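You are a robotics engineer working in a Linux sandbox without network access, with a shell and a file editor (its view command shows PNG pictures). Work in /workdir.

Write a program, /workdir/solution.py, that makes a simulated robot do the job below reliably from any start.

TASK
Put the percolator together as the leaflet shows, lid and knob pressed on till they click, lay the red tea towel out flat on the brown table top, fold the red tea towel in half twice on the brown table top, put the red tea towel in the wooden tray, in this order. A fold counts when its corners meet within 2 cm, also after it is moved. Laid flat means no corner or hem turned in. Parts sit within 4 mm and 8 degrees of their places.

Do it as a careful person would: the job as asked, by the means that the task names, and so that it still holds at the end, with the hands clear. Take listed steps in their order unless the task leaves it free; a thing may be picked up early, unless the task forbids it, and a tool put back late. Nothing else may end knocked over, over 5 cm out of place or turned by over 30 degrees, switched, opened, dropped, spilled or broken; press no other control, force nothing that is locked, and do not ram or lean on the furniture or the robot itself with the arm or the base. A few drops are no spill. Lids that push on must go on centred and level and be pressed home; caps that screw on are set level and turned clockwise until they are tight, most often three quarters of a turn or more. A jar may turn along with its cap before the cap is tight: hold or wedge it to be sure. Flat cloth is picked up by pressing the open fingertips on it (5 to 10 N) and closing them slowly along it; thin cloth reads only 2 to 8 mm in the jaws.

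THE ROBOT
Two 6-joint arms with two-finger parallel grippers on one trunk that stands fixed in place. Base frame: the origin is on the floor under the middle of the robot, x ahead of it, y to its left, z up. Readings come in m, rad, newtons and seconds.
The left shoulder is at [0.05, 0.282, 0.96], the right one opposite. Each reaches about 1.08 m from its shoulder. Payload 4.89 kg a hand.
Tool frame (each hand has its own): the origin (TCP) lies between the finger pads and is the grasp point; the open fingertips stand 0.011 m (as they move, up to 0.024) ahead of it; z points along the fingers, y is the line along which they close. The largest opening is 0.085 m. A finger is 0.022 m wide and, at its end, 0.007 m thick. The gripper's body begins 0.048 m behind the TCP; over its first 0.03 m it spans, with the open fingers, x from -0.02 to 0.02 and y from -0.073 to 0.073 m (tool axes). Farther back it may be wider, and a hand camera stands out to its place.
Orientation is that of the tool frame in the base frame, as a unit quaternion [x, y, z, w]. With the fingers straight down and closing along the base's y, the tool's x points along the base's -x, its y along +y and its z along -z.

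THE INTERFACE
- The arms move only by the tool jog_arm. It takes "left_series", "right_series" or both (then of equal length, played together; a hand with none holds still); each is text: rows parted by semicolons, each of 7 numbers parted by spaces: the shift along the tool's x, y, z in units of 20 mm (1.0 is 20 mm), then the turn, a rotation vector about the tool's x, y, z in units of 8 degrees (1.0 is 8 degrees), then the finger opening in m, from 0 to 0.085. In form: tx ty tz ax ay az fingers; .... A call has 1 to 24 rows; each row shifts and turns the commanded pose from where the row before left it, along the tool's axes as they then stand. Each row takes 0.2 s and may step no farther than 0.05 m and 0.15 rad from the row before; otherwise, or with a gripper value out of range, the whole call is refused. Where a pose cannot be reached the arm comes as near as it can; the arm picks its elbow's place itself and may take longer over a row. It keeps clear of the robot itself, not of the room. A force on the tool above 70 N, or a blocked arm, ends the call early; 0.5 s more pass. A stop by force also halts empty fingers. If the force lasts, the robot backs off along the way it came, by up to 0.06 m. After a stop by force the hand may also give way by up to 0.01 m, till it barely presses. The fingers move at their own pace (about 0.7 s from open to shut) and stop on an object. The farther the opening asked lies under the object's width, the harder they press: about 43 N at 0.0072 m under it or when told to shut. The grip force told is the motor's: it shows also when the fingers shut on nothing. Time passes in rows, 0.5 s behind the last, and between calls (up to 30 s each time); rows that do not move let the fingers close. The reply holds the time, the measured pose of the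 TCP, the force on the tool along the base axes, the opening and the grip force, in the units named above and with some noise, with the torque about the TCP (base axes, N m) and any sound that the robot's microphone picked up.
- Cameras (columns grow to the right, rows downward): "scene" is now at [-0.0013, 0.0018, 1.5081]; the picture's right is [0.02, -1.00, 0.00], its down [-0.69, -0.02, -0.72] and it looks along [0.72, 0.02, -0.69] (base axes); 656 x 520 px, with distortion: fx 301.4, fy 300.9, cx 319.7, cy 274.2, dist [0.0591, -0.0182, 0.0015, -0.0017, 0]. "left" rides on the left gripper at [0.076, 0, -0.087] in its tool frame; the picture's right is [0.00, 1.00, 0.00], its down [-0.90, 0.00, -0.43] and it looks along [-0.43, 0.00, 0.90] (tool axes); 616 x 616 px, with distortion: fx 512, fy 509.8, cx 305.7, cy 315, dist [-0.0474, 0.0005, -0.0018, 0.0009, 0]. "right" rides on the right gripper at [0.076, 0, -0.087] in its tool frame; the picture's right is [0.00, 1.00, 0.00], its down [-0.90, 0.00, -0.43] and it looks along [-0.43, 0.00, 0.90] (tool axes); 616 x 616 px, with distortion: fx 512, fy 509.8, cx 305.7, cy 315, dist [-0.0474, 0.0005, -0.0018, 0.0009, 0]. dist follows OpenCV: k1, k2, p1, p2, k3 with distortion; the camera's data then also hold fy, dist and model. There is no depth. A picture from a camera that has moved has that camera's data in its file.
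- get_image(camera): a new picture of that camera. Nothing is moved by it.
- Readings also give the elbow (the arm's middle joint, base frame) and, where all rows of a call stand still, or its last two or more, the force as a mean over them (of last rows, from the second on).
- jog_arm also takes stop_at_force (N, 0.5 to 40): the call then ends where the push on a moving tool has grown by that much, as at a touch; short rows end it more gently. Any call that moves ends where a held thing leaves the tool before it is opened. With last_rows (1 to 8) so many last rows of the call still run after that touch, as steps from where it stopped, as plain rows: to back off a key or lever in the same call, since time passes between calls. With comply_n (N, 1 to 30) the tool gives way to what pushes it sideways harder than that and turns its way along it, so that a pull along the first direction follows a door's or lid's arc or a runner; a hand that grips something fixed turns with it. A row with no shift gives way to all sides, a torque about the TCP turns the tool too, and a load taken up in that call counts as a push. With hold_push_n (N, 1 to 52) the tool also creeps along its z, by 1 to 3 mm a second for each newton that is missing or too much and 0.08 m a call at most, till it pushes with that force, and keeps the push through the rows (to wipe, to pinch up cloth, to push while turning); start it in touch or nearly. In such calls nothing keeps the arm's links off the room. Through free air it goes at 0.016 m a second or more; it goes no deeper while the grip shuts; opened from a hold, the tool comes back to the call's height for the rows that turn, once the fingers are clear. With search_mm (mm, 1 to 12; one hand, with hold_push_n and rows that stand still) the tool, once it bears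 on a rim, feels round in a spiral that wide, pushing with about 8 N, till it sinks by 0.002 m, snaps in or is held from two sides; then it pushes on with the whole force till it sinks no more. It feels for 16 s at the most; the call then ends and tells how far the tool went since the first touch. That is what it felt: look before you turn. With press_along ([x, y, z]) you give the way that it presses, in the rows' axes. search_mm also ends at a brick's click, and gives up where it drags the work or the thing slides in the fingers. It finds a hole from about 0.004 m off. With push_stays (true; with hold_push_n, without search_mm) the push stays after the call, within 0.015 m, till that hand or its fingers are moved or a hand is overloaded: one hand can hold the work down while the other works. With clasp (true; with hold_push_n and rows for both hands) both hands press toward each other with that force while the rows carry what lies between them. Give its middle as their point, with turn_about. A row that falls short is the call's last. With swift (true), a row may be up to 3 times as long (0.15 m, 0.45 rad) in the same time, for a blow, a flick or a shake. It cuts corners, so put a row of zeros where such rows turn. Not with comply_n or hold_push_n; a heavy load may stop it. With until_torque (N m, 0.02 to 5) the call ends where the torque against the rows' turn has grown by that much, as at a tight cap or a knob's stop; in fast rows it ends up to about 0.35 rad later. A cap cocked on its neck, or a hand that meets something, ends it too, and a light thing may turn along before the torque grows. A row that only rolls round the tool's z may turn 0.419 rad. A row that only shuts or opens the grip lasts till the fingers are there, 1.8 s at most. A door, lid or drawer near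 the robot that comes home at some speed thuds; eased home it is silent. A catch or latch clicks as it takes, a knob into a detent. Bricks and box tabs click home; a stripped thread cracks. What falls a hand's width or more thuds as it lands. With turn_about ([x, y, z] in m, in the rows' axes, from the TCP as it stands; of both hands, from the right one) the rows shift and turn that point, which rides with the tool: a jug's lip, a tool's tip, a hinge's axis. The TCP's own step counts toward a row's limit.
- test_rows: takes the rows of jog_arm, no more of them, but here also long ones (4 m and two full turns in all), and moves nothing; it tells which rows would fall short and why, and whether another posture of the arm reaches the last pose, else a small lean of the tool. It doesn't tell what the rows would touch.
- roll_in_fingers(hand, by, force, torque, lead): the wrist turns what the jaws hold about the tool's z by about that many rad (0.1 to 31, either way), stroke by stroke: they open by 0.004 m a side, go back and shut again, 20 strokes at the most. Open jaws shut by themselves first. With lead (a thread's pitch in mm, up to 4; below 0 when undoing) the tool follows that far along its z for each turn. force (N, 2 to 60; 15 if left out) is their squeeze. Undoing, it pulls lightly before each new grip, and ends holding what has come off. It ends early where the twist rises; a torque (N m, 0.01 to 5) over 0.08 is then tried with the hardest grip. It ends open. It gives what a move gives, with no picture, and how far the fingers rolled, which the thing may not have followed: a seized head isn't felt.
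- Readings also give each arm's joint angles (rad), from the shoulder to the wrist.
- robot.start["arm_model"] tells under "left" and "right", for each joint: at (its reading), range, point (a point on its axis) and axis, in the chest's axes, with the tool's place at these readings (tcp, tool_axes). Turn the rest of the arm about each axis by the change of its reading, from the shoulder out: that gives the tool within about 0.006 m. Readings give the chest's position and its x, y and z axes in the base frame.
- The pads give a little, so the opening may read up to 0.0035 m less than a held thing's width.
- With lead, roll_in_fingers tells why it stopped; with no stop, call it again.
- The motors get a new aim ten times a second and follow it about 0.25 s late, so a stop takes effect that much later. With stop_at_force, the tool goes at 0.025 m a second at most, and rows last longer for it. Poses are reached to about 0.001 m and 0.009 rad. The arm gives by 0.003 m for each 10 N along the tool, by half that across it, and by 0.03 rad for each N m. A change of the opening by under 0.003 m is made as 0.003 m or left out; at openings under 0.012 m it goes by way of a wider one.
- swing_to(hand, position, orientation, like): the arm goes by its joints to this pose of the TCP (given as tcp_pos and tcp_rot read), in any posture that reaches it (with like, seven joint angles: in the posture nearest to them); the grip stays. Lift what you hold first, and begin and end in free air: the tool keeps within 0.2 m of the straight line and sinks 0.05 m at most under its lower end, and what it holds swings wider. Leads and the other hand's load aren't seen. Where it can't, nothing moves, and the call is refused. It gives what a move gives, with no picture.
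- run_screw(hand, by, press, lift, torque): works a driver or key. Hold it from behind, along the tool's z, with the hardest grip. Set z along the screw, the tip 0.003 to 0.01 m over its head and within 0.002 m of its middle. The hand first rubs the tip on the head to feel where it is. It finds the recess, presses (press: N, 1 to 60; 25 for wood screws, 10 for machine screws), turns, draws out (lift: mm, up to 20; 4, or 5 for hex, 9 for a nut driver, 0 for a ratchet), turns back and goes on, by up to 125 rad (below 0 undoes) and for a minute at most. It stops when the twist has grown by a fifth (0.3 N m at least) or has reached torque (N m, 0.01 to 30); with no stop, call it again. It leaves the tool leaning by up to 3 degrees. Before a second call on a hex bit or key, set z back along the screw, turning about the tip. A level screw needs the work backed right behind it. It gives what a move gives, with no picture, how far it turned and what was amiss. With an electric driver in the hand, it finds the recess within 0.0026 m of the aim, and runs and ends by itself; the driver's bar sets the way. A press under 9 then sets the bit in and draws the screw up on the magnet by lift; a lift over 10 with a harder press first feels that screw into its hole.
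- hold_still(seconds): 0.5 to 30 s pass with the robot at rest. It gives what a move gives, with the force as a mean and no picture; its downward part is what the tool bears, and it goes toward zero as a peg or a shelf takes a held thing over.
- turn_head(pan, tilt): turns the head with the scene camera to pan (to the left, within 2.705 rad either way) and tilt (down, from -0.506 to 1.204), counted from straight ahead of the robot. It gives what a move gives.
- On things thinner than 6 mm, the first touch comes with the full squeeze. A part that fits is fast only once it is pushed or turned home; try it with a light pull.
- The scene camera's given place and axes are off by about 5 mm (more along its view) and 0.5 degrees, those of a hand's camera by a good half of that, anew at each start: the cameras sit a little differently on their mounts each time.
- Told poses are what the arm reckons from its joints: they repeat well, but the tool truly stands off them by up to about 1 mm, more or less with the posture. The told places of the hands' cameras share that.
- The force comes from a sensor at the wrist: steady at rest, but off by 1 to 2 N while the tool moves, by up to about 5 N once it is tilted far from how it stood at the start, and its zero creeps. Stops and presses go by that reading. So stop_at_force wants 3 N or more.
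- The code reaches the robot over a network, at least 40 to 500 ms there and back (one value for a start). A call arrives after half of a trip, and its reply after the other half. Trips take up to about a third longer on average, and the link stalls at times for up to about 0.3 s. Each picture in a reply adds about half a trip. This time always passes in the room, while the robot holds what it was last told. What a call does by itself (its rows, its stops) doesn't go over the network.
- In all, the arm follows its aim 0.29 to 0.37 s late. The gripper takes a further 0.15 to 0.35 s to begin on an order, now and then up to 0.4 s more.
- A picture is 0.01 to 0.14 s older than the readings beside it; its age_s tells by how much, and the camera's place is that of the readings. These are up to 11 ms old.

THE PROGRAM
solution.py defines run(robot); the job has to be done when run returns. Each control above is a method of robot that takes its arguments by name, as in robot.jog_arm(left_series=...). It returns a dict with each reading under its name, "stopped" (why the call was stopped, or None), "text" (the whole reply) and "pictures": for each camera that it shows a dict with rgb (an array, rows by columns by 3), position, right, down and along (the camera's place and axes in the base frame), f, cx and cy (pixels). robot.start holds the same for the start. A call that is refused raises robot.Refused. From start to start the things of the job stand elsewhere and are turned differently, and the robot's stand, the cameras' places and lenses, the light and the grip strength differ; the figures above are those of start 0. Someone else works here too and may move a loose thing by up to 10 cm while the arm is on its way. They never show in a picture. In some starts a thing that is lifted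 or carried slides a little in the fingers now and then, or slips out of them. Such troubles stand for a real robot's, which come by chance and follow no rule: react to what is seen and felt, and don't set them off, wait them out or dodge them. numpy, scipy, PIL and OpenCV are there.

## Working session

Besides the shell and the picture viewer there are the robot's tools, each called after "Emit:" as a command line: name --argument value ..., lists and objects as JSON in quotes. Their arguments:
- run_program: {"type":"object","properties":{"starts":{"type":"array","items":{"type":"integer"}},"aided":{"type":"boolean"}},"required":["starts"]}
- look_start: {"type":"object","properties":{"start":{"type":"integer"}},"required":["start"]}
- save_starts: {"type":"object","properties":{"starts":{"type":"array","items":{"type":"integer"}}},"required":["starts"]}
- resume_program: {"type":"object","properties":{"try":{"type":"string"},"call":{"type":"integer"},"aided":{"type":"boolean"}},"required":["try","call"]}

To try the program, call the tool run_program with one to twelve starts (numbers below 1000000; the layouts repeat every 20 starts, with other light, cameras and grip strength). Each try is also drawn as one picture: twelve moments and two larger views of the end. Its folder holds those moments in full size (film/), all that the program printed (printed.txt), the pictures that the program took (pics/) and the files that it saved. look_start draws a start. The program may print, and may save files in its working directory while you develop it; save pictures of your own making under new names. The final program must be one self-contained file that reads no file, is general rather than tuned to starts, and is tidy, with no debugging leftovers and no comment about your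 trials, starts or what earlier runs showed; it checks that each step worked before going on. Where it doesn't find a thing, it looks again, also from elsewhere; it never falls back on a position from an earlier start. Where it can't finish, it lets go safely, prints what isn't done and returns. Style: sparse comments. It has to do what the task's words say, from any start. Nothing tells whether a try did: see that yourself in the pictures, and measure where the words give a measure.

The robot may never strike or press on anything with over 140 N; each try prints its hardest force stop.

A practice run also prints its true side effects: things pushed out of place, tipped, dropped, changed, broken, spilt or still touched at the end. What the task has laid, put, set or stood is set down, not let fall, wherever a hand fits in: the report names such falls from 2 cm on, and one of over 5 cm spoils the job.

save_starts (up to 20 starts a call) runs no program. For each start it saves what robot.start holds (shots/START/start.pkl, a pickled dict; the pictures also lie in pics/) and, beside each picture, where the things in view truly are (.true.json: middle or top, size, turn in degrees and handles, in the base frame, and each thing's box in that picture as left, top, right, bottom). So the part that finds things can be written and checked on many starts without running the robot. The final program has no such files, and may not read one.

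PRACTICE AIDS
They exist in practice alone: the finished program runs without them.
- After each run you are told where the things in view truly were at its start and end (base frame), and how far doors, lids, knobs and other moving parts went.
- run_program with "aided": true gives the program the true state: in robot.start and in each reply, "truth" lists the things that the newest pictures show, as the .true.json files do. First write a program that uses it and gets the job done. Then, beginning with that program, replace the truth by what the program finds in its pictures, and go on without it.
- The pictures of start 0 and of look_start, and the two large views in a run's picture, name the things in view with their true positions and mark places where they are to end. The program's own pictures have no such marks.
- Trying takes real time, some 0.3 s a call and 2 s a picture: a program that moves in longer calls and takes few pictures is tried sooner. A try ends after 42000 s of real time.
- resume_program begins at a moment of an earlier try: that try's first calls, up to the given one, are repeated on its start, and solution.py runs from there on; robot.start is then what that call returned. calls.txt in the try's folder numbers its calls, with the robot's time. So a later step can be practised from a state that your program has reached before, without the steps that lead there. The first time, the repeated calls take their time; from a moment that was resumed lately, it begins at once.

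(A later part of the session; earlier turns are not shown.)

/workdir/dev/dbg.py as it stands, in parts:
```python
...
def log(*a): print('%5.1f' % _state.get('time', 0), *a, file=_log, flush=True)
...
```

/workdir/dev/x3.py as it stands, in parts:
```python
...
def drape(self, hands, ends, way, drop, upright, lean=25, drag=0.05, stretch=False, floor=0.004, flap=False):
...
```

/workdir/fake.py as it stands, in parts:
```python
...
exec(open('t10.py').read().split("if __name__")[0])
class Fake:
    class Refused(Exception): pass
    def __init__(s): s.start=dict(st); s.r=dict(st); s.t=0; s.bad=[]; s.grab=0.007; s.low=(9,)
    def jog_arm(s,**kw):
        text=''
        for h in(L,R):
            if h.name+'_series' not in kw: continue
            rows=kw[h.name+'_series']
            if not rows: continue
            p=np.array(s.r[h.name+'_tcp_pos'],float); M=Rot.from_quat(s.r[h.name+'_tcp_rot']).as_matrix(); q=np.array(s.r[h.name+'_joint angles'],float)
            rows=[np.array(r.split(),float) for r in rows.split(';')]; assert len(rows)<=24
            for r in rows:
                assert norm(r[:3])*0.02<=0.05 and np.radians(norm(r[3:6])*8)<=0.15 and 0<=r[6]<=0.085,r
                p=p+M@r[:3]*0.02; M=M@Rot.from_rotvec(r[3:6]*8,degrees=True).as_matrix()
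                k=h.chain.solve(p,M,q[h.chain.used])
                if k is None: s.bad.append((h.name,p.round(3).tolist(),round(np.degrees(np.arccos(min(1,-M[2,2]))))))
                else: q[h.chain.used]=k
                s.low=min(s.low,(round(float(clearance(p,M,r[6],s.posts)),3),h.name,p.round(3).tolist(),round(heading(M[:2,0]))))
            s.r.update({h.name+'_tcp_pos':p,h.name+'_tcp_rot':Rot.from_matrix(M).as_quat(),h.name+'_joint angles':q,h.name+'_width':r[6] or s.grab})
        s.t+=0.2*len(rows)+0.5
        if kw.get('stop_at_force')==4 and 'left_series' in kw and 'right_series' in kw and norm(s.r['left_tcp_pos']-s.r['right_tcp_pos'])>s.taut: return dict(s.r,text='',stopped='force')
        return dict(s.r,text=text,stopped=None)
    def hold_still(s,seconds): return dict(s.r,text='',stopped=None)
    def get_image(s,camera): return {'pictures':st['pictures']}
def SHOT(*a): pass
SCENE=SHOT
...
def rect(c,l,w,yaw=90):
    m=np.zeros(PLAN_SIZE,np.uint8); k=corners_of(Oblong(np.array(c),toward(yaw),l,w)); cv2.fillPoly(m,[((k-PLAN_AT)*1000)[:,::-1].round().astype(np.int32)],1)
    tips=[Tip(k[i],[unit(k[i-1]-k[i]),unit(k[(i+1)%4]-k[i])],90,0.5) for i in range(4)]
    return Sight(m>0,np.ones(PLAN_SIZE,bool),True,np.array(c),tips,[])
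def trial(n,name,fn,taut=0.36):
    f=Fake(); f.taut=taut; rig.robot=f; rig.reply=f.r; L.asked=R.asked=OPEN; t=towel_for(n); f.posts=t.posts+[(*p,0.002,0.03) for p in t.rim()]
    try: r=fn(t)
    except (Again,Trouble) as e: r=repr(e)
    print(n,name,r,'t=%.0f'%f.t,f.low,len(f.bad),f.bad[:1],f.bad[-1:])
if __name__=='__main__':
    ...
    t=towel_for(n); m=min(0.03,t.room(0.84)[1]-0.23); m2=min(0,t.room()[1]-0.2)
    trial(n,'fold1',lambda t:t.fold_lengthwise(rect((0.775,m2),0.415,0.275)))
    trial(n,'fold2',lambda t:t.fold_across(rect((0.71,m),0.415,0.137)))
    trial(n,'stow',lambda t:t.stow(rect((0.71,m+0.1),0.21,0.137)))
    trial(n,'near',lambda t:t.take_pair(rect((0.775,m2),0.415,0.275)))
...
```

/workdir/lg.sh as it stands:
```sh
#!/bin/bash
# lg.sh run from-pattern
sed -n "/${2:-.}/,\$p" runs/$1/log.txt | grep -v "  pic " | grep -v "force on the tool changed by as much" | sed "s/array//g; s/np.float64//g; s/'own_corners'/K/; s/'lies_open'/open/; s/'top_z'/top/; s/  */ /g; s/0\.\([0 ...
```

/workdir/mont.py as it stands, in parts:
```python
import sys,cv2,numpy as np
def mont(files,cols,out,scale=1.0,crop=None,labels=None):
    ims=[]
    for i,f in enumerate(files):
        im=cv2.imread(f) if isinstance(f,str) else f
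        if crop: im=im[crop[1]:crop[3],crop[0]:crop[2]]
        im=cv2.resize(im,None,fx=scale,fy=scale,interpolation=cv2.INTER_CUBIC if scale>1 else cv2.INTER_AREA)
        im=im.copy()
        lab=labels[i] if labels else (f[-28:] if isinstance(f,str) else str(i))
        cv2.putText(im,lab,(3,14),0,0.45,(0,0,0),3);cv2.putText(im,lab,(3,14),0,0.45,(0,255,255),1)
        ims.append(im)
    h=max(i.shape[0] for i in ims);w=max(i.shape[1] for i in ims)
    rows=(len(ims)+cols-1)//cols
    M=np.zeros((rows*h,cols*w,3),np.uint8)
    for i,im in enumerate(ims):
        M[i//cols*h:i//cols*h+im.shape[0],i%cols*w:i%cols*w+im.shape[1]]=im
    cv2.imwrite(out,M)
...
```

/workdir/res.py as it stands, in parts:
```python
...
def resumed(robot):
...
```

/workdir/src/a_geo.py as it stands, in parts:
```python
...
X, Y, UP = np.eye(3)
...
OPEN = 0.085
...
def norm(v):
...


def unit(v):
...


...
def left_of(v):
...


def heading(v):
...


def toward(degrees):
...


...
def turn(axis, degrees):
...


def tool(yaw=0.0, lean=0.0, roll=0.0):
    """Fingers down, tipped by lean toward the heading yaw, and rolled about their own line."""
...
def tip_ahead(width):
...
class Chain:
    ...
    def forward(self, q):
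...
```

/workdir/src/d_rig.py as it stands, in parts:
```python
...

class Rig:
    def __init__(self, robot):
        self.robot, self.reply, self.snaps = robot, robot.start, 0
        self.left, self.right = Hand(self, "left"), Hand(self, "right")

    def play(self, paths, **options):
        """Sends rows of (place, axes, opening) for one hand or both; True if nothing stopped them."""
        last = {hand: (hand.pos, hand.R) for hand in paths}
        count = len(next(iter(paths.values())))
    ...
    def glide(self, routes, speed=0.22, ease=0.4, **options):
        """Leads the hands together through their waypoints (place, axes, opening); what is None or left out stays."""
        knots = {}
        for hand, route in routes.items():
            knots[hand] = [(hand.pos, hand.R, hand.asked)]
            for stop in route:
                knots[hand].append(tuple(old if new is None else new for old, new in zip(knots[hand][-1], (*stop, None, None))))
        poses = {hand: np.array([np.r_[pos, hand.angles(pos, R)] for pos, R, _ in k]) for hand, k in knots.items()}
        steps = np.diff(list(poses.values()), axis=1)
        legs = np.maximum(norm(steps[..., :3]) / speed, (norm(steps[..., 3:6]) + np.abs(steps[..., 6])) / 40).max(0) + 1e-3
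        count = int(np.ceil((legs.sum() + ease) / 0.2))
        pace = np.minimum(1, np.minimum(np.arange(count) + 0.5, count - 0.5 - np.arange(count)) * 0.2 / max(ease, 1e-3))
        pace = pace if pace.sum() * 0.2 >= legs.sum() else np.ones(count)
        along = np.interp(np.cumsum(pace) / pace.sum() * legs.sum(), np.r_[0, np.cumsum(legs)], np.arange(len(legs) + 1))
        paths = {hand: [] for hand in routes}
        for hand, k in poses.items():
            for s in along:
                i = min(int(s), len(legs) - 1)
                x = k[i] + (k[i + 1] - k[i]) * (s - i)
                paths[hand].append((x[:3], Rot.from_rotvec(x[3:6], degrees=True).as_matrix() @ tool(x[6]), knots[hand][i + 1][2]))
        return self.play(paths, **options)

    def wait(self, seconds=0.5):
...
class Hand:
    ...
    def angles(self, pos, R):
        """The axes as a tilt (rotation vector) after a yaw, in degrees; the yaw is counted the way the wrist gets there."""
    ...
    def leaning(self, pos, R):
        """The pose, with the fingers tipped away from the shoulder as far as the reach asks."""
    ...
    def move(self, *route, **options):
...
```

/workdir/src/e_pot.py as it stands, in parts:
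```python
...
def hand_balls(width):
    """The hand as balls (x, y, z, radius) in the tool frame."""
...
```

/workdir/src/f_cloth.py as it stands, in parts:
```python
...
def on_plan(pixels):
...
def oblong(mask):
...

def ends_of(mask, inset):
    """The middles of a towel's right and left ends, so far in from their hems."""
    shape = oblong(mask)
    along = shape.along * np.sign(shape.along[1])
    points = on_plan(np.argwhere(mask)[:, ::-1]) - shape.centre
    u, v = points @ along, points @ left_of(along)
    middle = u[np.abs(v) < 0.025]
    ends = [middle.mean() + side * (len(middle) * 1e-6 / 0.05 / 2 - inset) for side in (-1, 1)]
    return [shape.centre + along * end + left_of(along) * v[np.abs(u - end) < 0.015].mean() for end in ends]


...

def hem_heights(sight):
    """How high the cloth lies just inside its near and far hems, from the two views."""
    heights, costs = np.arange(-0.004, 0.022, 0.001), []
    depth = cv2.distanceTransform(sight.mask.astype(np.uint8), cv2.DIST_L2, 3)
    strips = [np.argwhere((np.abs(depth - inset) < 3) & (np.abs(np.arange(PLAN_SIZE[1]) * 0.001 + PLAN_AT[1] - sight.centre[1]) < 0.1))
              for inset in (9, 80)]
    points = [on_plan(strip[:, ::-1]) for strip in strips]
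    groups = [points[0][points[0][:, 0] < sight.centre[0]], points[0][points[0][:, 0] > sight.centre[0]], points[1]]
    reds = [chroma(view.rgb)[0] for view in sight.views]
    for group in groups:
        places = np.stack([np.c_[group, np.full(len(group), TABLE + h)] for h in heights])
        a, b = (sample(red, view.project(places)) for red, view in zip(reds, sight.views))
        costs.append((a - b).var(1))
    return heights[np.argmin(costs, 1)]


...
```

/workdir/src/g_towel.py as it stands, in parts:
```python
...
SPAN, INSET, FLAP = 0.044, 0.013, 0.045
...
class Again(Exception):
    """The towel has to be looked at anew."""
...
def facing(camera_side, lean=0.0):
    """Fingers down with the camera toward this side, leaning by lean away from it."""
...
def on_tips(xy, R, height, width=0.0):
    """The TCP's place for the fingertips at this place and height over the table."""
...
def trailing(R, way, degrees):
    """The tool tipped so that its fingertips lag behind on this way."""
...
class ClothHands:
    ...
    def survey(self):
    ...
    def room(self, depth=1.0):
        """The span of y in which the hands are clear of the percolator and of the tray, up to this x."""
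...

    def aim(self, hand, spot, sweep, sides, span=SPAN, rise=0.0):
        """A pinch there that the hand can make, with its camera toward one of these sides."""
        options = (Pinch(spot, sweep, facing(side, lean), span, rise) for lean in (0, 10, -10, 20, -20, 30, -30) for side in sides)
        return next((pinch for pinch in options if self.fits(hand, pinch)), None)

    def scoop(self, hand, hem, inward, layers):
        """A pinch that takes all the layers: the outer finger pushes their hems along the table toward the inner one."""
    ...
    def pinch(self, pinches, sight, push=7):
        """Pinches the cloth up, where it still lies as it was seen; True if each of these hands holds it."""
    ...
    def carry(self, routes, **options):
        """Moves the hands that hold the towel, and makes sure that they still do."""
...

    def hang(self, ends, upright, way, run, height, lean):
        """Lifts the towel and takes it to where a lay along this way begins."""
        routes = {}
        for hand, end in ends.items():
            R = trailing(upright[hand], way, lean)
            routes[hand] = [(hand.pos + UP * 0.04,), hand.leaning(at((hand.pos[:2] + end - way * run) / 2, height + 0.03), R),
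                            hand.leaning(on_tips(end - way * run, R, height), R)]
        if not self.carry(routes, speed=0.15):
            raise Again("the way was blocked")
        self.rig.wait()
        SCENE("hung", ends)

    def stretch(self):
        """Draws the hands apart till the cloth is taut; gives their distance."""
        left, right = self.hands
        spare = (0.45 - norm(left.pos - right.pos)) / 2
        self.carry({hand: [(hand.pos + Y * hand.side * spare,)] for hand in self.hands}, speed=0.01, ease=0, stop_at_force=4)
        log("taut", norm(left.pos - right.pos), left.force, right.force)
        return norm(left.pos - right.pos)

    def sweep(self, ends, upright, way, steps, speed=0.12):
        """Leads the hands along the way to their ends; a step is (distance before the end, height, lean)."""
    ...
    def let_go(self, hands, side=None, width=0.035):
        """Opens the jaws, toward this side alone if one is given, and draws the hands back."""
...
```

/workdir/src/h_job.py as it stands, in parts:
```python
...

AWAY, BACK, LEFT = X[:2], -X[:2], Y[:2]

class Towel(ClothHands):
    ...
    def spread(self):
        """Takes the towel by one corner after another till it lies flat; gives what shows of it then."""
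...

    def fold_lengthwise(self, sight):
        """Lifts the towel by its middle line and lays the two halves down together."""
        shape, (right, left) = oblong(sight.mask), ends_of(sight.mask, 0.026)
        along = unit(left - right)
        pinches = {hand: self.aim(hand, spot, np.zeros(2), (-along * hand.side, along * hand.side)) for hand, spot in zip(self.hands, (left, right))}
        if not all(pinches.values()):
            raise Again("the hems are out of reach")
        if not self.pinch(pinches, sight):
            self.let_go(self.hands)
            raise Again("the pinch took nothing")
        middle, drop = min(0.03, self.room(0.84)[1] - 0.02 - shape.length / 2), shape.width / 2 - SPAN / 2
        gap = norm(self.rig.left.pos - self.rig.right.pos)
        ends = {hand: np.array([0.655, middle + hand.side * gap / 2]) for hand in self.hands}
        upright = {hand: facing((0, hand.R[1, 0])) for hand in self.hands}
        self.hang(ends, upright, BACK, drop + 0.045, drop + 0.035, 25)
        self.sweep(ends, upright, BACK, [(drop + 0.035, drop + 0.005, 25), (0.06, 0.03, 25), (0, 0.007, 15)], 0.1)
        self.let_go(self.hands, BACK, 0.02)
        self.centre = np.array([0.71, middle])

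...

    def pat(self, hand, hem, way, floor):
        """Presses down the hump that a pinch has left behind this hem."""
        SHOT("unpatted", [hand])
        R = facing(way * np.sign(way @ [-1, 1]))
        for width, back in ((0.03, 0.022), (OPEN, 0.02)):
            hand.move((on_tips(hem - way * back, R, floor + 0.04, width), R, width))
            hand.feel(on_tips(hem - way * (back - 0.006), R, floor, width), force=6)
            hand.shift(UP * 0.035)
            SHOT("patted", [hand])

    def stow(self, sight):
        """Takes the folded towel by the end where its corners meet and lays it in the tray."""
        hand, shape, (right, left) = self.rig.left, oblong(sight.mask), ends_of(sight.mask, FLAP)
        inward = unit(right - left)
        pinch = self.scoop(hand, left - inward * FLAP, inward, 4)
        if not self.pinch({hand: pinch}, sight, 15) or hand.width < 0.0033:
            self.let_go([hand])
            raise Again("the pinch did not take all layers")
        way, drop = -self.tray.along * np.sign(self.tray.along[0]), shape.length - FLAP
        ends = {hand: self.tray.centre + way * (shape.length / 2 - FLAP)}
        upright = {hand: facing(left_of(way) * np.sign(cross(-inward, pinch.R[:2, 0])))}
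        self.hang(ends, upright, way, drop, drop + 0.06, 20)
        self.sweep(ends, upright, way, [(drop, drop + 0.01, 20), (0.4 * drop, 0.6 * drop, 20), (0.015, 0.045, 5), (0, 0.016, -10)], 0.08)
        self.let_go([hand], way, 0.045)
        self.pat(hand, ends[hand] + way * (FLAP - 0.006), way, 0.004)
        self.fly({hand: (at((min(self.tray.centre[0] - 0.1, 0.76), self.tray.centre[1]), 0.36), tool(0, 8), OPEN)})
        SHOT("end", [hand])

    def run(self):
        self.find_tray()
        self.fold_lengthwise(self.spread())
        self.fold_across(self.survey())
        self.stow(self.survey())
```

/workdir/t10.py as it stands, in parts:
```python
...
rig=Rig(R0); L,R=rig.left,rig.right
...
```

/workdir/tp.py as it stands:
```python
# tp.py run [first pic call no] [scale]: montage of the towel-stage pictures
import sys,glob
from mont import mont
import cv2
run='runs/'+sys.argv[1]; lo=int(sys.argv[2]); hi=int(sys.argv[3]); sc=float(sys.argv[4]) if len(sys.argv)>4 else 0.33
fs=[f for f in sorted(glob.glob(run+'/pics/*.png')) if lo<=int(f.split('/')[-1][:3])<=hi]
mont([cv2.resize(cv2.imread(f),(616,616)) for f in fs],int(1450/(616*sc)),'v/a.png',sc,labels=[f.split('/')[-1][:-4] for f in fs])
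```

```bash
cd /workdir && rm -rf src_old7 && cp -r src src_old7 && python3 - <<'E'
s=open('src/d_rig.py').read()
s=s.replace("paths[hand].append((x[:3], Rot.from_rotvec(x[3:6], degrees=True).as_matrix() @ tool(x[6]), knots[hand][i + 1][2]))","paths[hand].append((x[:3], axes_of(x[3:]), knots[hand][i + 1][2]))")
s=s.replace("class Rig:","def axes_of(angles):\n    return Rot.from_rotvec(angles[:3], degrees=True).as_matrix() @ tool(angles[3])\n\n\nclass Rig:")
open('src/d_rig.py','w').write(s)

s=open('src/f_cloth.py').read()
a=s.index("def ends_of("); b=s.index("def hem_heights")
s=s[:a]+'''def ends_of(mask, way, inset=0.0):
    """The middles of those two sides of the towel that lie against and along this way, so far in from their hems."""
    shape = oblong(mask)
    along = max((shape.along, -shape.along, left_of(shape.along), -left_of(shape.along)), key=lambda v: v @ way)
    points = on_plan(np.argwhere(mask)[:, ::-1]) - shape.centre
    u, v = points @ along, points @ left_of(along)
    middle = u[np.abs(v) < 0.025]
    ends = [(middle.mean(), side, len(middle) * 1e-6 / 0.05 / 2) for side in (-1, 1)]
    return [shape.centre + along * (mid + side * (half - inset)) + left_of(along) * v[np.abs(u - mid - side * (half - 0.035)) < 0.02].mean()
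            for mid, side, half in ends]


'''+s[b:]
open('src/f_cloth.py','w').write(s)

s=open('src/g_towel.py').read()
s=s.replace('''    def aim(self, hand, spot, sweep, sides, span=SPAN, rise=0.0):''','''    def aim(self, hand, spot, sweep, sides, span=SPAN, rise=0.0, leans=(0, 10, -10, 20, -20, 30, -30)):''')
s=s.replace("for lean in (0, 10, -10, 20, -20, 30, -30) for side in sides)","for lean in leans for side in sides)")
a=s.index("    def hang("); b=s.index("    def stretch(")
s=s[:a]+'''    def hang(self, ends, upright, way, run, height, lean):
        """Lifts the towel and wheels it round to where a lay along this way begins."""
        axes = {hand: trailing(upright[hand], way, lean) for hand in ends}
        first, last = np.array([hand.pos for hand in ends]), np.array([on_tips(end - way * run, axes[hand], height) for hand, end in ends.items()])
        before, after = first - first.mean(0), last - last.mean(0)
        spin = (heading(after[0]) - heading(before[0]) + 180) % 360 - 180
        routes = {hand: [(hand.pos + UP * 0.04,)] for hand in ends}
        for s, risen in ((0.2, 0.6), (0.45, 1), (0.7, 1), (1, 1)):
            places = (1 - s) * (first.mean(0) + before @ turn(UP, spin * s).T) + s * (last.mean(0) + after @ turn(UP, spin * (s - 1)).T)
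            places[:, 2] = first[:, 2] + (last - first)[:, 2] * risen
            for i, hand in enumerate(ends):
                R = axes_of((1 - s) * hand.angles(first[i], hand.R) + s * hand.angles(last[i], axes[hand]))
                routes[hand].append(hand.leaning(places[i], R))
        if not self.carry(routes, speed=0.15):
            raise Again("the way was blocked")
        self.rig.wait()
        SCENE("hung", ends)

'''+s[b:]
open('src/g_towel.py','w').write(s)

s=open('src/h_job.py').read()
s=s.replace("AWAY, BACK, LEFT = X[:2], -X[:2], Y[:2]","AWAY, BACK, LEFT, ASLANT = X[:2], -X[:2], Y[:2], toward(205)")
a=s.index("    def fold_lengthwise("); b=s.index("    def pat(")
s=s[:a]+'''    def drape(self, ridge, way, drop):
        """Lays the two halves that hang from the line between the hands down together, with this line coming to lie at ridge."""
        left, right = (hand.pos + hand.R[:, 2] * tip_ahead(0) for hand in self.hands)
        line = -left_of(way)
        ends = {hand: ridge + hand.side * line * norm((left - right)[:2]) / 2 for hand in self.hands}
        upright = {hand: turn(UP, heading(line) - heading(left - right)) @ hand.R for hand in self.hands}
        self.hang(ends, upright, way, drop + 0.055, drop + 0.035, 25)
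        self.sweep(ends, upright, way, [(drop + 0.04, drop + 0.005, 25), (0.06, 0.03, 25), (0, 0.008, 15)], 0.1)
        self.let_go(self.hands, way, 0.024)
        self.centre = ridge - way * drop / 2

    def fold_across(self, sight):
        """Lifts the towel by the middles of its long hems."""
        near, far = ends_of(sight.mask, AWAY, 0.026)
        pinches = {hand: self.aim(hand, spot, np.zeros(2), [near - far]) for hand, spot in zip(self.hands, (near, far))}
        if not all(pinches.values()):
            raise Again("the hems are out of reach")
        if not self.pinch(pinches, sight):
            self.let_go(self.hands)
            raise Again("the pinch took nothing")
        self.drape(np.array([0.685, min(-0.03, self.room(0.84)[1] - 0.2)]), ASLANT, oblong(sight.mask).length / 2 - SPAN / 2)

    def fold_lengthwise(self, sight):
        """Raises a ridge of both layers from the crease to the hems, and lifts the towel by it."""
        (left, right), (hem, crease) = self.hands, ends_of(sight.mask, ASLANT)
        inward = unit(crease - hem)
        pinches = {left: self.scoop(left, hem, inward, 2), right: self.aim(right, crease - 0.02 * inward, np.zeros(2), [inward], leans=[25])}
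        if not pinches[right]:
            raise Again("the crease is out of reach")
        if not self.pinch(pinches, sight, 15) or left.width < 0.0026:
            self.let_go(self.hands)
            raise Again("the pinch did not take both layers")
        self.carry({left: [(left.pos + UP * 0.045,)], right: [(right.pos + UP * 0.025,)]}, speed=0.06)
        self.let_go([left], -inward, 0.04)
        R, spot = facing(-inward, 5), hem + inward * 0.05
        left.move((on_tips(spot, R, 0.09, 0.06), R, 0.06))
        SHOT("tent", self.hands)
        left.move((on_tips(spot, R, 0.02),), speed=0.08)
        SHOT("astride", self.hands)
        self.rig.play({left: [(left.pos, R, width) for width in (0.045, 0.03, 0.015, 0, 0)]})
        SHOT("ridge", self.hands)
        self.holders = [right, left]
        self.drape(np.array([0.66, min(0.03, self.room(0.84)[1] - 0.15)]), BACK, oblong(sight.mask).length / 2 - SPAN / 2)

'''+s[b:]
s=s.replace("oblong(sight.mask), ends_of(sight.mask, FLAP)","oblong(sight.mask), ends_of(sight.mask, LEFT)").replace("self.scoop(hand, left - inward * FLAP, inward, 4)","self.scoop(hand, left, inward, 4)")
s=s.replace('''        self.fold_lengthwise(self.spread())
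        self.fold_across(self.survey())''','''        self.fold_across(self.spread())
        self.fold_lengthwise(self.survey())''')
open('src/h_job.py','w').write(s)

s=open('fake.py').read()
s=s.replace("trial(n,'fold1',lambda t:t.fold_lengthwise(rect((0.775,m2),0.415,0.275)))","trial(n,'fold1',lambda t:t.fold_across(rect((0.785,m2),0.415,0.275)))")
s=s.replace("trial(n,'fold2',lambda t:t.fold_across(rect((0.71,m),0.415,0.137)))","""y=min(-0.03,t.room(0.84)[1]-0.2)
    trial(n,'fold2',lambda t:t.fold_lengthwise(rect((0.685,y)-ASLANT*0.095,0.275,0.2075,115)))
    trial(n,'fold2s',lambda t:t.fold_lengthwise(rect((0.685,y)-ASLANT*0.08,0.25,0.175,115)))""")
s=s.replace("rect((0.71,m+0.1),0.21,0.137)","rect((0.715,m+0.02),0.21,0.137)")
s=s.replace("s.t+=0.2*len(rows)+0.5","""s.t+=0.2*len(rows)+0.5
        s.gap=min(s.gap,arm_gap(s.r))""").replace("s.low=(9,)","s.low=(9,); s.gap=(9,)").replace("f.low,len","f.low,'gap',f.gap,len")
s=s.replace("class Fake:","""def arm_balls(h,r):
    p,M,pts,ax=h.chain.forward(np.array(r[h.name+'_joint angles'])[h.chain.used])
    p=np.array(r[h.name+'_tcp_pos']); b=hand_balls(min(OPEN,float(r[h.name+'_width']))); b[:,:3]=p+b[:,:3]@M.T
    k=np.vstack([np.linspace(pts[i],pts[i+1],8) for i in (2,3,4)]+[np.linspace(pts[5],p-0.16*M[:,2],4)])
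    return np.vstack([b,np.c_[k,np.full(len(k),0.05)]])
def arm_gap(r):
    a,b=arm_balls(L,r),arm_balls(R,r); d=norm(a[:,None,:3]-b[:,:3])-a[:,None,3]-b[:,3]; i,j=np.unravel_index(d.argmin(),d.shape)
    return round(float(d.min()),3),int(i),int(j)
class Fake:""")
open('fake.py','w').write(s)
E
python3 fake.py 15 16 9 2>&1 | cut -c1-230; python3 -c "
exec(open('t10.py').read().split('if __name__')[0]); print(L.chain.point, L.chain.tcp, len(hand_balls(0)))"
```

```text
15 fold1 None t=22 (0.177, 'left', [0.679, 0.094, 0.794], 115) gap (0.015, 48, 36) 0 [] []
15 fold2 None t=40 (0.131, 'left', [0.642, 0.101, 0.771], 89) gap (0.088, 36, 48) 0 [] []
15 fold2s None t=40 (0.144, 'left', [0.642, 0.085, 0.771], 89) gap (0.064, 14, 16) 0 [] []
15 stow None t=43 (0.03, 'left', [0.724, 0.427, 0.785], -86) gap (0.477, 36, 5) 0 [] []
15 near True t=37 (0.073, 'left', [0.708, 0.193, 0.769], 90) gap (0.22, 48, 48) 0 [] []
15 far True t=37 (0.015, 'right', [0.872, -0.195, 0.785], -90) gap (0.22, 48, 48) 0 [] []
15 first ('left', True) t=67 (0.015, 'right', [0.872, -0.195, 0.785], -90) gap (0.163, 14, 48) 0 [] []
15 first ('right', True) t=67 (0.014, 'right', [0.884, -0.195, 0.79], -90) gap (0.194, 48, 6) 0 [] []
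15 drag None t=20 (0.073, 'left', [0.745, 0.2, 0.785], -180) gap (0.163, 14, 48) 0 [] []
16 fold1 None t=22 (0.111, 'left', [0.743, 0.121, 0.859], 115) gap (0.009, 48, 36) 0 [] []
16 fold2 None t=40 (0.094, 'left', [0.851, 0.047, 0.768], 115) gap (0.088, 36, 48) 0 [] []
16 fold2s None t=40 (0.1, 'left', [0.823, 0.034, 0.768], 115) gap (0.064, 14, 16) 0 [] []
16 stow None t=44 (0.03, 'left', [0.824, 0.329, 0.785], -64) gap (0.402, 36, 5) 0 [] []
16 near True t=37 (0.043, 'left', [0.708, 0.164, 0.769], 90) gap (0.22, 48, 48) 0 [] []
16 far True t=37 (0.032, 'left', [0.843, 0.171, 0.808], 90) gap (0.173, 44, 19) 0 [] []
16 first ('left', True) t=67 (0.014, 'left', [0.753, 0.177, 0.768], 100) gap (0.163, 14, 48) 0 [] []
16 first ('right', True) t=67 (0.015, 'right', [0.872, -0.194, 0.785], -90) gap (0.22, 48, 48) 0 [] []
16 drag None t=20 (0.055, 'left', [0.745, 0.161, 0.785], 180) gap (0.163, 14, 48) 0 [] []
9 fold1 None t=22 (0.104, 'left', [0.718, 0.109, 0.833], 115) gap (0.011, 48, 36) 0 [] []
9 fold2 None t=40 (0.098, 'left', [0.689, 0.101, 0.787], 88) gap (0.088, 36, 48) 0 [] []
9 fold2s None t=40 (0.103, 'left', [0.689, 0.085, 0.787], 88) gap (0.064, 14, 16) 0 [] []
9 stow None t=43 (0.03, 'left', [0.789, 0.332, 0.785], -89) gap (0.418, 36, 5) 0 [] []
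9 near True t=37 (0.021, 'left', [0.69, 0.186, 0.772], 90) gap (0.22, 48, 48) 0 [] []
9 far True t=37 (0.009, 'right', [0.857, -0.197, 0.768], -90) gap (0.22, 48, 48) 0 [] []
9 first ('left', True) t=67 (0.015, 'right', [0.872, -0.195, 0.785], -90) gap (0.163, 14, 48) 0 [] []
9 first ('right', True) t=67 (0.015, 'right', [0.872, -0.195, 0.785], -90) gap (0.211, 48, 6) 0 [] []
9 drag None t=20 (0.011, 'left', [0.745, 0.18, 0.785], 180) gap (0.163, 14, 48) 0 [] []
[[0.0603 0.4201 0.96  ]
 [0.0566 0.2821 0.96  ]
 [0.1342 0.4111 1.3785]
 [0.5252 0.4008 1.3533]
 [0.5219 0.2738 1.3533]
 [0.6217 0.2711 1.2532]] [0.6216 0.2709 1.1112] 21
```

```bash
cd /workdir && python3 - <<'E'
s=open('src/h_job.py').read()
s=s.replace('''        pinches = {hand: self.aim(hand, spot, np.zeros(2), [near - far]) for hand, spot in zip(self.hands, (near, far))}
''','''        pinches = {hand: self.aim(hand, spot, np.zeros(2), [near - far], leans=leans)
                   for hand, spot, leans in zip(self.hands, (near, far), ([25], [0, 10, 20, 25]))}
''')
open('src/h_job.py','w').write(s)
s=open('fake.py').read()
s=s.replace("    y=min(-0.03","    trial(n,'fold1s',lambda t:t.fold_across(rect((0.785,m2),0.35,0.25)))\n    trial(n,'fold1r',lambda t:t.fold_across(rect((0.797,0.005),0.415,0.275)))\n    y=min(-0.03")
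s=s.replace("s.gap=min(s.gap,arm_gap(s.r))","s.gap=min(s.gap,arm_gap(s.r)+(round(s.t),))")
open('fake.py','w').write(s)
E
python3 fake.py 15 16 2>&1 | grep fold | cut -c1-230
cat > dev/x4.py <<'E'
def run(robot):
    rig, pot, towel = resumed(robot)
    towel.centre=np.array([0.79,0.0])
    for step in (towel.fold_across, towel.fold_lengthwise, towel.stow):
        for k in range(2):
            try:
                step(towel.survey()); break
            except Again as e: log('AGAIN', e)
        else: return
E
python3 res.py 010_start55 dev/x4.py
```

```text
15 fold1 None t=22 (0.118, 'left', [0.688, 0.11, 0.807], 104) gap (0.088, 48, 36, 4) 0 [] []
15 fold1s None t=21 (0.126, 'left', [0.683, 0.093, 0.796], 104) gap (0.065, 48, 36, 4) 0 [] []
15 fold1r None t=22 (0.12, 'left', [0.689, 0.107, 0.807], 104) gap (0.037, 47, 36, 4) 0 [] []
15 fold2 None t=40 (0.131, 'left', [0.642, 0.101, 0.771], 89) gap (0.088, 36, 48, 10) 0 [] []
15 fold2s None t=40 (0.144, 'left', [0.642, 0.085, 0.771], 89) gap (0.064, 14, 16, 19) 0 [] []
16 fold1 None t=22 (0.11, 'left', [0.739, 0.131, 0.86], 104) gap (0.082, 48, 36, 4) 0 [] []
16 fold1s None t=21 (0.113, 'left', [0.748, 0.123, 0.864], 104) gap (0.063, 48, 36, 4) 0 [] []
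16 fold1r None t=22 (0.11, 'left', [0.739, 0.131, 0.86], 104) gap (0.037, 47, 36, 4) 0 [] []
16 fold2 None t=40 (0.094, 'left', [0.851, 0.047, 0.768], 115) gap (0.088, 36, 48, 10) 0 [] []
16 fold2s None t=40 (0.1, 'left', [0.823, 0.034, 0.768], 115) gap (0.064, 14, 16, 19) 0 [] []
```

Emit:
resume_program --try "017_start55" --call 169 --aided true

```text
start 55: the program ran to its end; ended at 437 s after 82 calls; force stops 0; side effects: none; picture: runs/025_start55/film.png
truly, at the start (base frame, m): percolator pot middle [0.802, -0.204, 0.802], turned 174.0 degrees; pump stem middle [0.657, 0.053, 0.798], turned -151.0 degrees; grounds basket middle [0.888, -0.45, 0.759], turned -70.0 degrees; spreader disc middle [0.685, -0.053, 0.747], turned 28.0 degrees; percolator lid middle [0.725, -0.394, 0.754], turned 33.0 degrees; lid knob middle [0.671, -0.207, 0.753], turned -172.0 degrees; red tea towel middle [0.901, 0.158, 0.759], its own corners [[0.801, 0.152, 0.741], [0.894, 0.202, 0.741], [1.053, 0.233, 0.741], [0.909, 0.085, 0.741]], 28% lying open; brown table top top [0.91, 0.1, 0.74], turned -90.0 degrees; wooden tray inside top [0.802, 0.432, 0.744], turned -86.0 degrees
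truly, at the end (base frame, m): percolator pot middle [0.802, -0.459, 0.802], turned 173.0 degrees; red tea towel middle [0.821, -0.007, 0.758], its own corners [[0.88, -0.053, 0.741], [0.728, 0.03, 0.741], [0.726, 0.028, 0.742], [0.89, -0.045, 0.741]], 18% lying open; brown table top top [0.91, 0.1, 0.74], turned -90.0 degrees; leaflet middle [1.071, -0.315, 0.873], turned -91.0 degrees; wooden tray middle [0.802, 0.432, 0.755], turned -86.0 degrees
```

```bash
cd /workdir && ./lg.sh 025_start55 . 330; ls runs/025_start55/pics/*.png | xargs -n1 basename | tr '\n' ' '
```

```text
309.9 sight True [.797 .002] [([.656, .214], 82, (0.53)), ([.923, .212], 94, (0.49)), ([.663, -0.2], 98, (0.32)), ([.938, -.204], 82, (0.28))] {K: [[.931, -.201, .752], [.663, -0.2, .742], [.656, .212, .741], [.922, 0.21, .741]], open: 0.98, top: .752}
314.0 moved? 0.0 0.08 0.36 11609 4245
314.0 moved? 0.0 0.09 0.37 11887 4353
316.8 over [(([.681, .003 , .769]), 44.0, ([-0., -1., -0.])), (([.901, .004, .769 ]), 44.4, ([ 0., 0., -0.]))] {K: [[.931, -.201, .752], [.663, -0.2, .742], [.656, .212, .741], [.922, 0.21, .741]], open: 0.98, top: .752} 
334.5 shut [(([.682, .003, .768]), 2.4, ([1., 0., 8.])), (([.902, .003, .767]), 3.2, ([ 1., -0., 8.]))] {K: [[.939, -0.18, .749], [.666, -.185, .742], [.654, .194, .741], [.925, .195, .741]], open: 0.9, top: .761} 
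337.1 lifted [(([.681, .003, .772]), 2.4, ([ 0., -1., -2.])), (([.902, .003, .771]), 2.0, ([ 0., 0., -0.]))] {K: [[.939, -0.18, 0.75], [.666, -.185, .742], [.654, .194, .741], [.925, .195, .741]], open: 0.91, top: .762} 
343.1 hung [(([.847, .177, .989]), 2.0), (([ .940, -.022, .990]), 2.0)] {K: [[.968, -.048, .779], [.846, 0.19, .773], [0.85, .203, .775], [.981, -0.03, .781]], open: 0.08, top: .981} MEET [ 14 22 258 267 268 277]
348.0 down [(([.629, .076, .774]), 2.0, ([ 0., -2., 0.])), (([ .722 , -.123 , .772]), 2.0, ([ 1., 0., -1.]))] {K: [[.914, -.073, .741], [.794, .177, .741], [.797, .182, .742], [.913, -.066, .743]], open: 0.5, top: .765} MEET [ 6 7 271 274 277 281]
350.5 opened [(([.618, .071, .771]), 24.4, ([ 1., -2., -2.])), (([ .711, -.127, .770]), 24.0, ([ 1., 0., -1.]))] {K: [[.913, -.074, .741], [.795, .176, .741], [.798, .181, .742], [.912, -.067, .743]], open: 0.51, top: .752} MEET [ 6 7 270 273 276 280]
357.1 sight True [.766 .009] [([.728, -.159], 90, (0.71)), ([0.8, .182], 88, (0.61)), ([.616, .089], 99, (0.44)), ([.917, -.076], 95, (0.01))] {K: [[.913, -.074, .741], [.795, .176, .741], [.798, .181, .742], [.912, -.067, .743]], open: 0.51, top: .752}
361.5 moved? 0.0 0.1 0.35 14521 1498
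361.5 moved? 0.0 0.07 0.33 10765 4044
364.3 over [(([.842, .045, .768]), 52.0, ([-0., 0., 1.])), (([ .682, -.029, .769]), 44.4, ([0., 0., 0.]))] {K: [[.913, -.074, .741], [.795, .176, .741], [.798, .181, .742], [.912, -.067, .743]], open: 0.52, top: .751} MEET [ 6 7 270 273 276 280]
370.4 level [(1.9), (-0.1)] [(0.5), (2.9)]
378.8 shut [(([.824, .037, .765]), 2.8, ([ 2., 2., 15.])), (([ .682, -.027, .767]), 4.4, ([ 1., 4., 19.]))] {K: [[.894, -.057, .742], [.793, .161, .741], [.793, .166, .742], [.892, -.056, .744]], open: 0.42, top: .765} MEET [ 3 5 239 240 243 245]
380.9 lifted [(([.822, .037, .771]), 2.8, ([-1., 0., 1.])), (([ .681, -.030, .771]), 4.0, ([ 0., 0., -0.]))] {K: [[.894, -.055, .741], [0.79, .161, .741], [0.79, .166, .742], [.892, -.054, .743]], open: 0.43, top: .772} MEET [ 3 5 238 240 242 244]
383.5 down [(([.822, .036, .816]), 2.8, ([-1., -1., 0.]))] {K: [[.894, -.029, .747], [.795, .158, .741], [.801, .154, .743], [.893, -.026, .752]], open: 0.41, top: .816} MEET [ 6 7 202 205 209 212]
385.8 opened [(([.840, .045, .812]), 40.0, ([-1., -1., 2.]))] {K: [[.899, -.037, .741], [.794, .162, .741], [.797, .162, .742], [.896, -0.03, .742]], open: 0.42, top: .787} MEET [ 3 8 216 217 224 225]
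391.7 tent [(([.816 , .032, .849]), 60.0, ([-0., 0., 1.])), (([ .681, -.030, .796]), 4.0, ([ 0., 1., -0.]))] {K: [[.899, -.037, .741], [.794, .162, .741], [.797, .162, .742], [.896, -0.03, .742]], open: 0.42, top: .787} MEET [ 3 8 216 217 224 225]
394.4 astride [(([.815, .033 , .785]), 60.0, ([-1., 0., 1.])), (([ .681, -.030, .796]), 4.0, ([ 0., 1., -0.]))] {K: [[.899, -.038, .741], [.793, .162, .741], [.797, .162, .742], [.897, -.031, .742]], open: 0.42, top: .786} MEET [ 4 7 217 219 225 226]
397.4 ridge [(([.815, .033 , .786 ]), 0.0, ([-1., 0., 1.])), (([ .681, -.030, .796]), 4.0, ([ 0., 1., -0.]))] {K: [[.901, -.042, .741], [.793, .162, .741], [.796, .162, .742], [0.9, -.036, .743]], open: 0.43, top: .786} MEET [ 3 6 224 225 229 231]
402.0 AGAIN the towel slipped
406.2 sight False [ .843 -.042] [([.722, .008], 91, (0.59)), ([.922, -.155], 99, (-0.63)), ([.942, -.153], 25, (-3.92))] {K: [[.865, -.062, .741], [.723, .007, .741], [.724, .007, .743], [.868, -.053, .741]], open: 0.16, top: .911}
410.3 moved? 0.28 0.16 0.37 12858 1838
414.5 over [(([ .895 , -.010, .769]), 52.4, ([-0., -1., 0.])), (([ .785, -.066, .776]), 2.8, ([ 1., 2., 14.]))] {K: [[.873, -0.06, .741], [.721, .007, .741], [0.72, .003, .742], [.876, -.052, .742]], open: 0.16, top: .799} MEET [ 4 9 165 165 166 166]
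420.3 level [(2.9), (0.2)] [(1.1), (7.2)]
428.0 shut [(([ .878, -.016, .768]), 0.0, ([ 5., -0., 17.])), (([ .785, -.065, 0.77 ]), 6.0, ([-3., 3., 16.]))] {K: [[.869, -.061, .741], [.726, .022, .741], [.724, .019, .742], [.874, -.054, .741]], open: 0.16, top: .802} MEET [ 4 9 165 166 166 167]
430.2 lifted [(([ .876, -.017, .771]), 0.0, ([ 0., -2., -0.])), (([ .785, -.066, .774]), 6.0, ([1., 1., 0.]))] {K: [[.871, -.062, .741], [.725, .021, .741], [.723, .019, .742], [.876, -.054, .742]], open: 0.16, top: .804} MEET [ 3 9 168 169 169 170]
430.2 down [(([ .876, -.017, .771]), 0.0, ([ 0., -2., -0.])), (([ .785, -.066, .774]), 6.0, ([1., 1., 0.]))] {K: [[.871, -.062, .741], [.725, .021, .741], [.723, .019, .742], [.876, -.054, .742]], open: 0.16, top: .804} MEET [ 3 9 168 169 169 170]
434.4 opened [(([ .876, -.017, .772]), 34.8, ([-0., -2., 3.])), (([ .785, -.066, .774]), 35.2, ([ 0., 0., -0.]))] {K: [[0.88, -.053, .741], [.728, 0.03, .741], [.726, .028, .742], [.888, -.048, .741]], open: 0.17, top: .805} MEET [ 3 9 173 174 178 179]
436.9 AGAIN the pinch did not take both layers
209_left.png 210_right.png 212_left.png 213_right.png 215_left.png 216_right.png 219_left.png 220_right.png 222_left.png 223_right.png 226_scene.png 228_left.png 229_right.png 231_left.png 232_right.png 235_left.png 236_right.png 239_left.png 240_right.png 242_left.png 243_right.png 248_left.png 249_right.png 252_left.png 253_right.png 255_left.png 257_left.png 260_left.png 261_right.png 263_left.png 264_right.png 266_left.png 267_right.png 271_left.png 273_left.png 274_right.png 276_left.png 277_right.png 283_left.png 284_right.png 286_left.png 287_right.png 288_left.png 289_right.png 291_left.png 292_right.png 
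```

```bash
cd /workdir && python3 tp.py 025_start55 219 274 0.335
```

```text
(no output)
```

View /workdir/v/a.png

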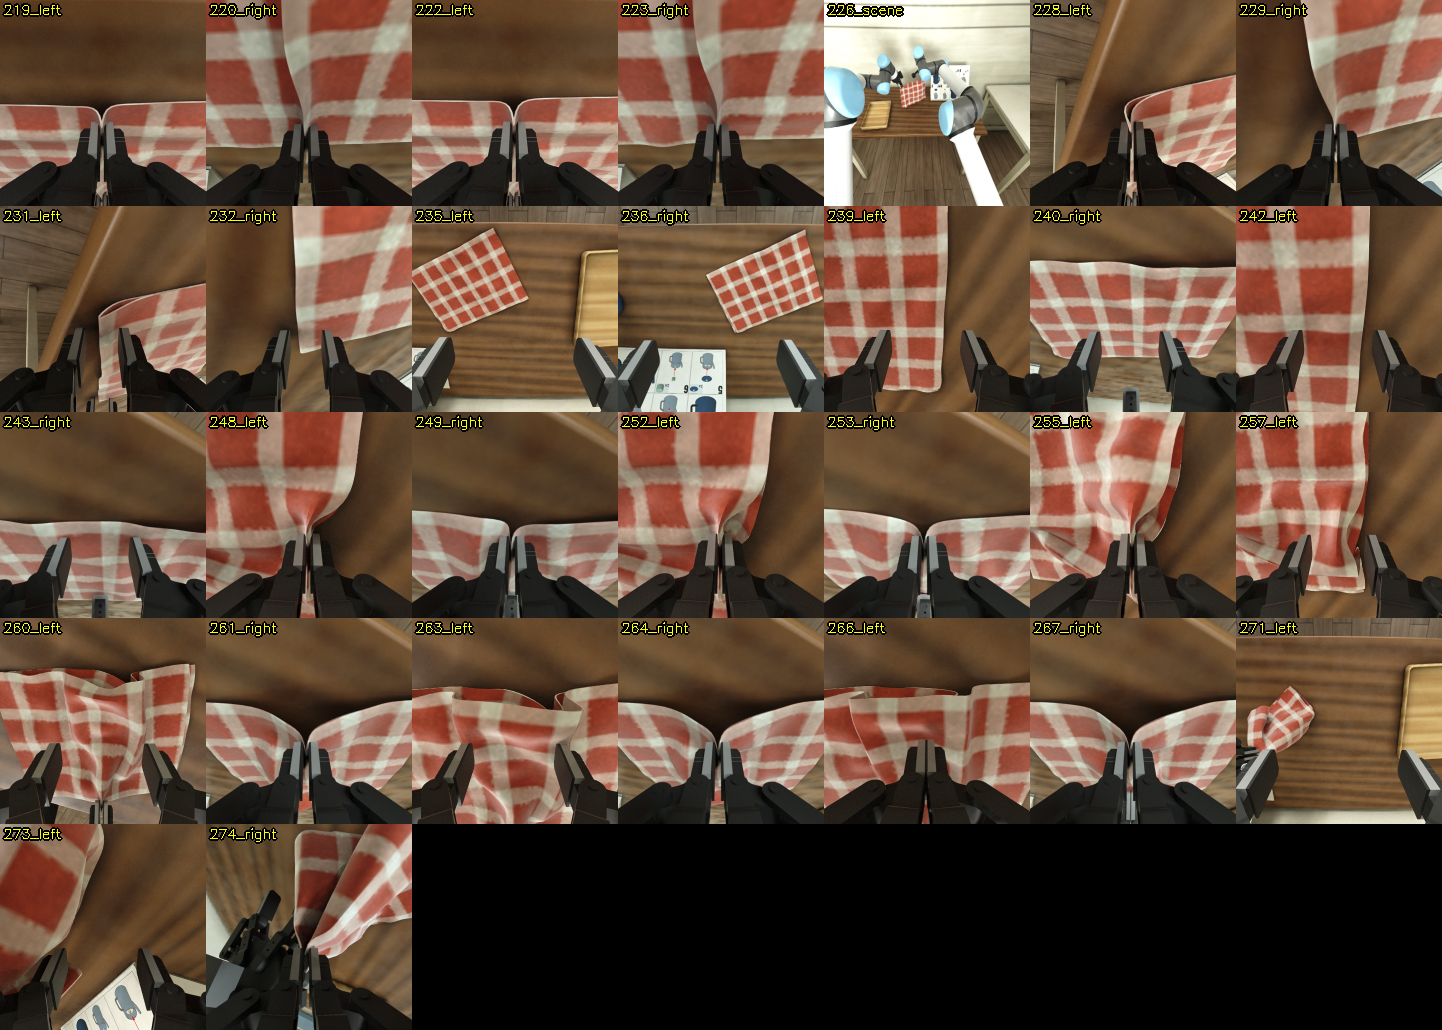

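```bash
cd /workdir && python3 - <<'E'
from mont import mont
import cv2
fs=['runs/025_start55/pics/%s.png'%n for n in('252_left','255_left','257_left','260_left','263_left','266_left')]
mont([cv2.imread(f) for f in fs],3,'v/a.png',0.78,labels=[f.split('/')[-1][:-4] for f in fs])
E
```

```text
(no output)
```

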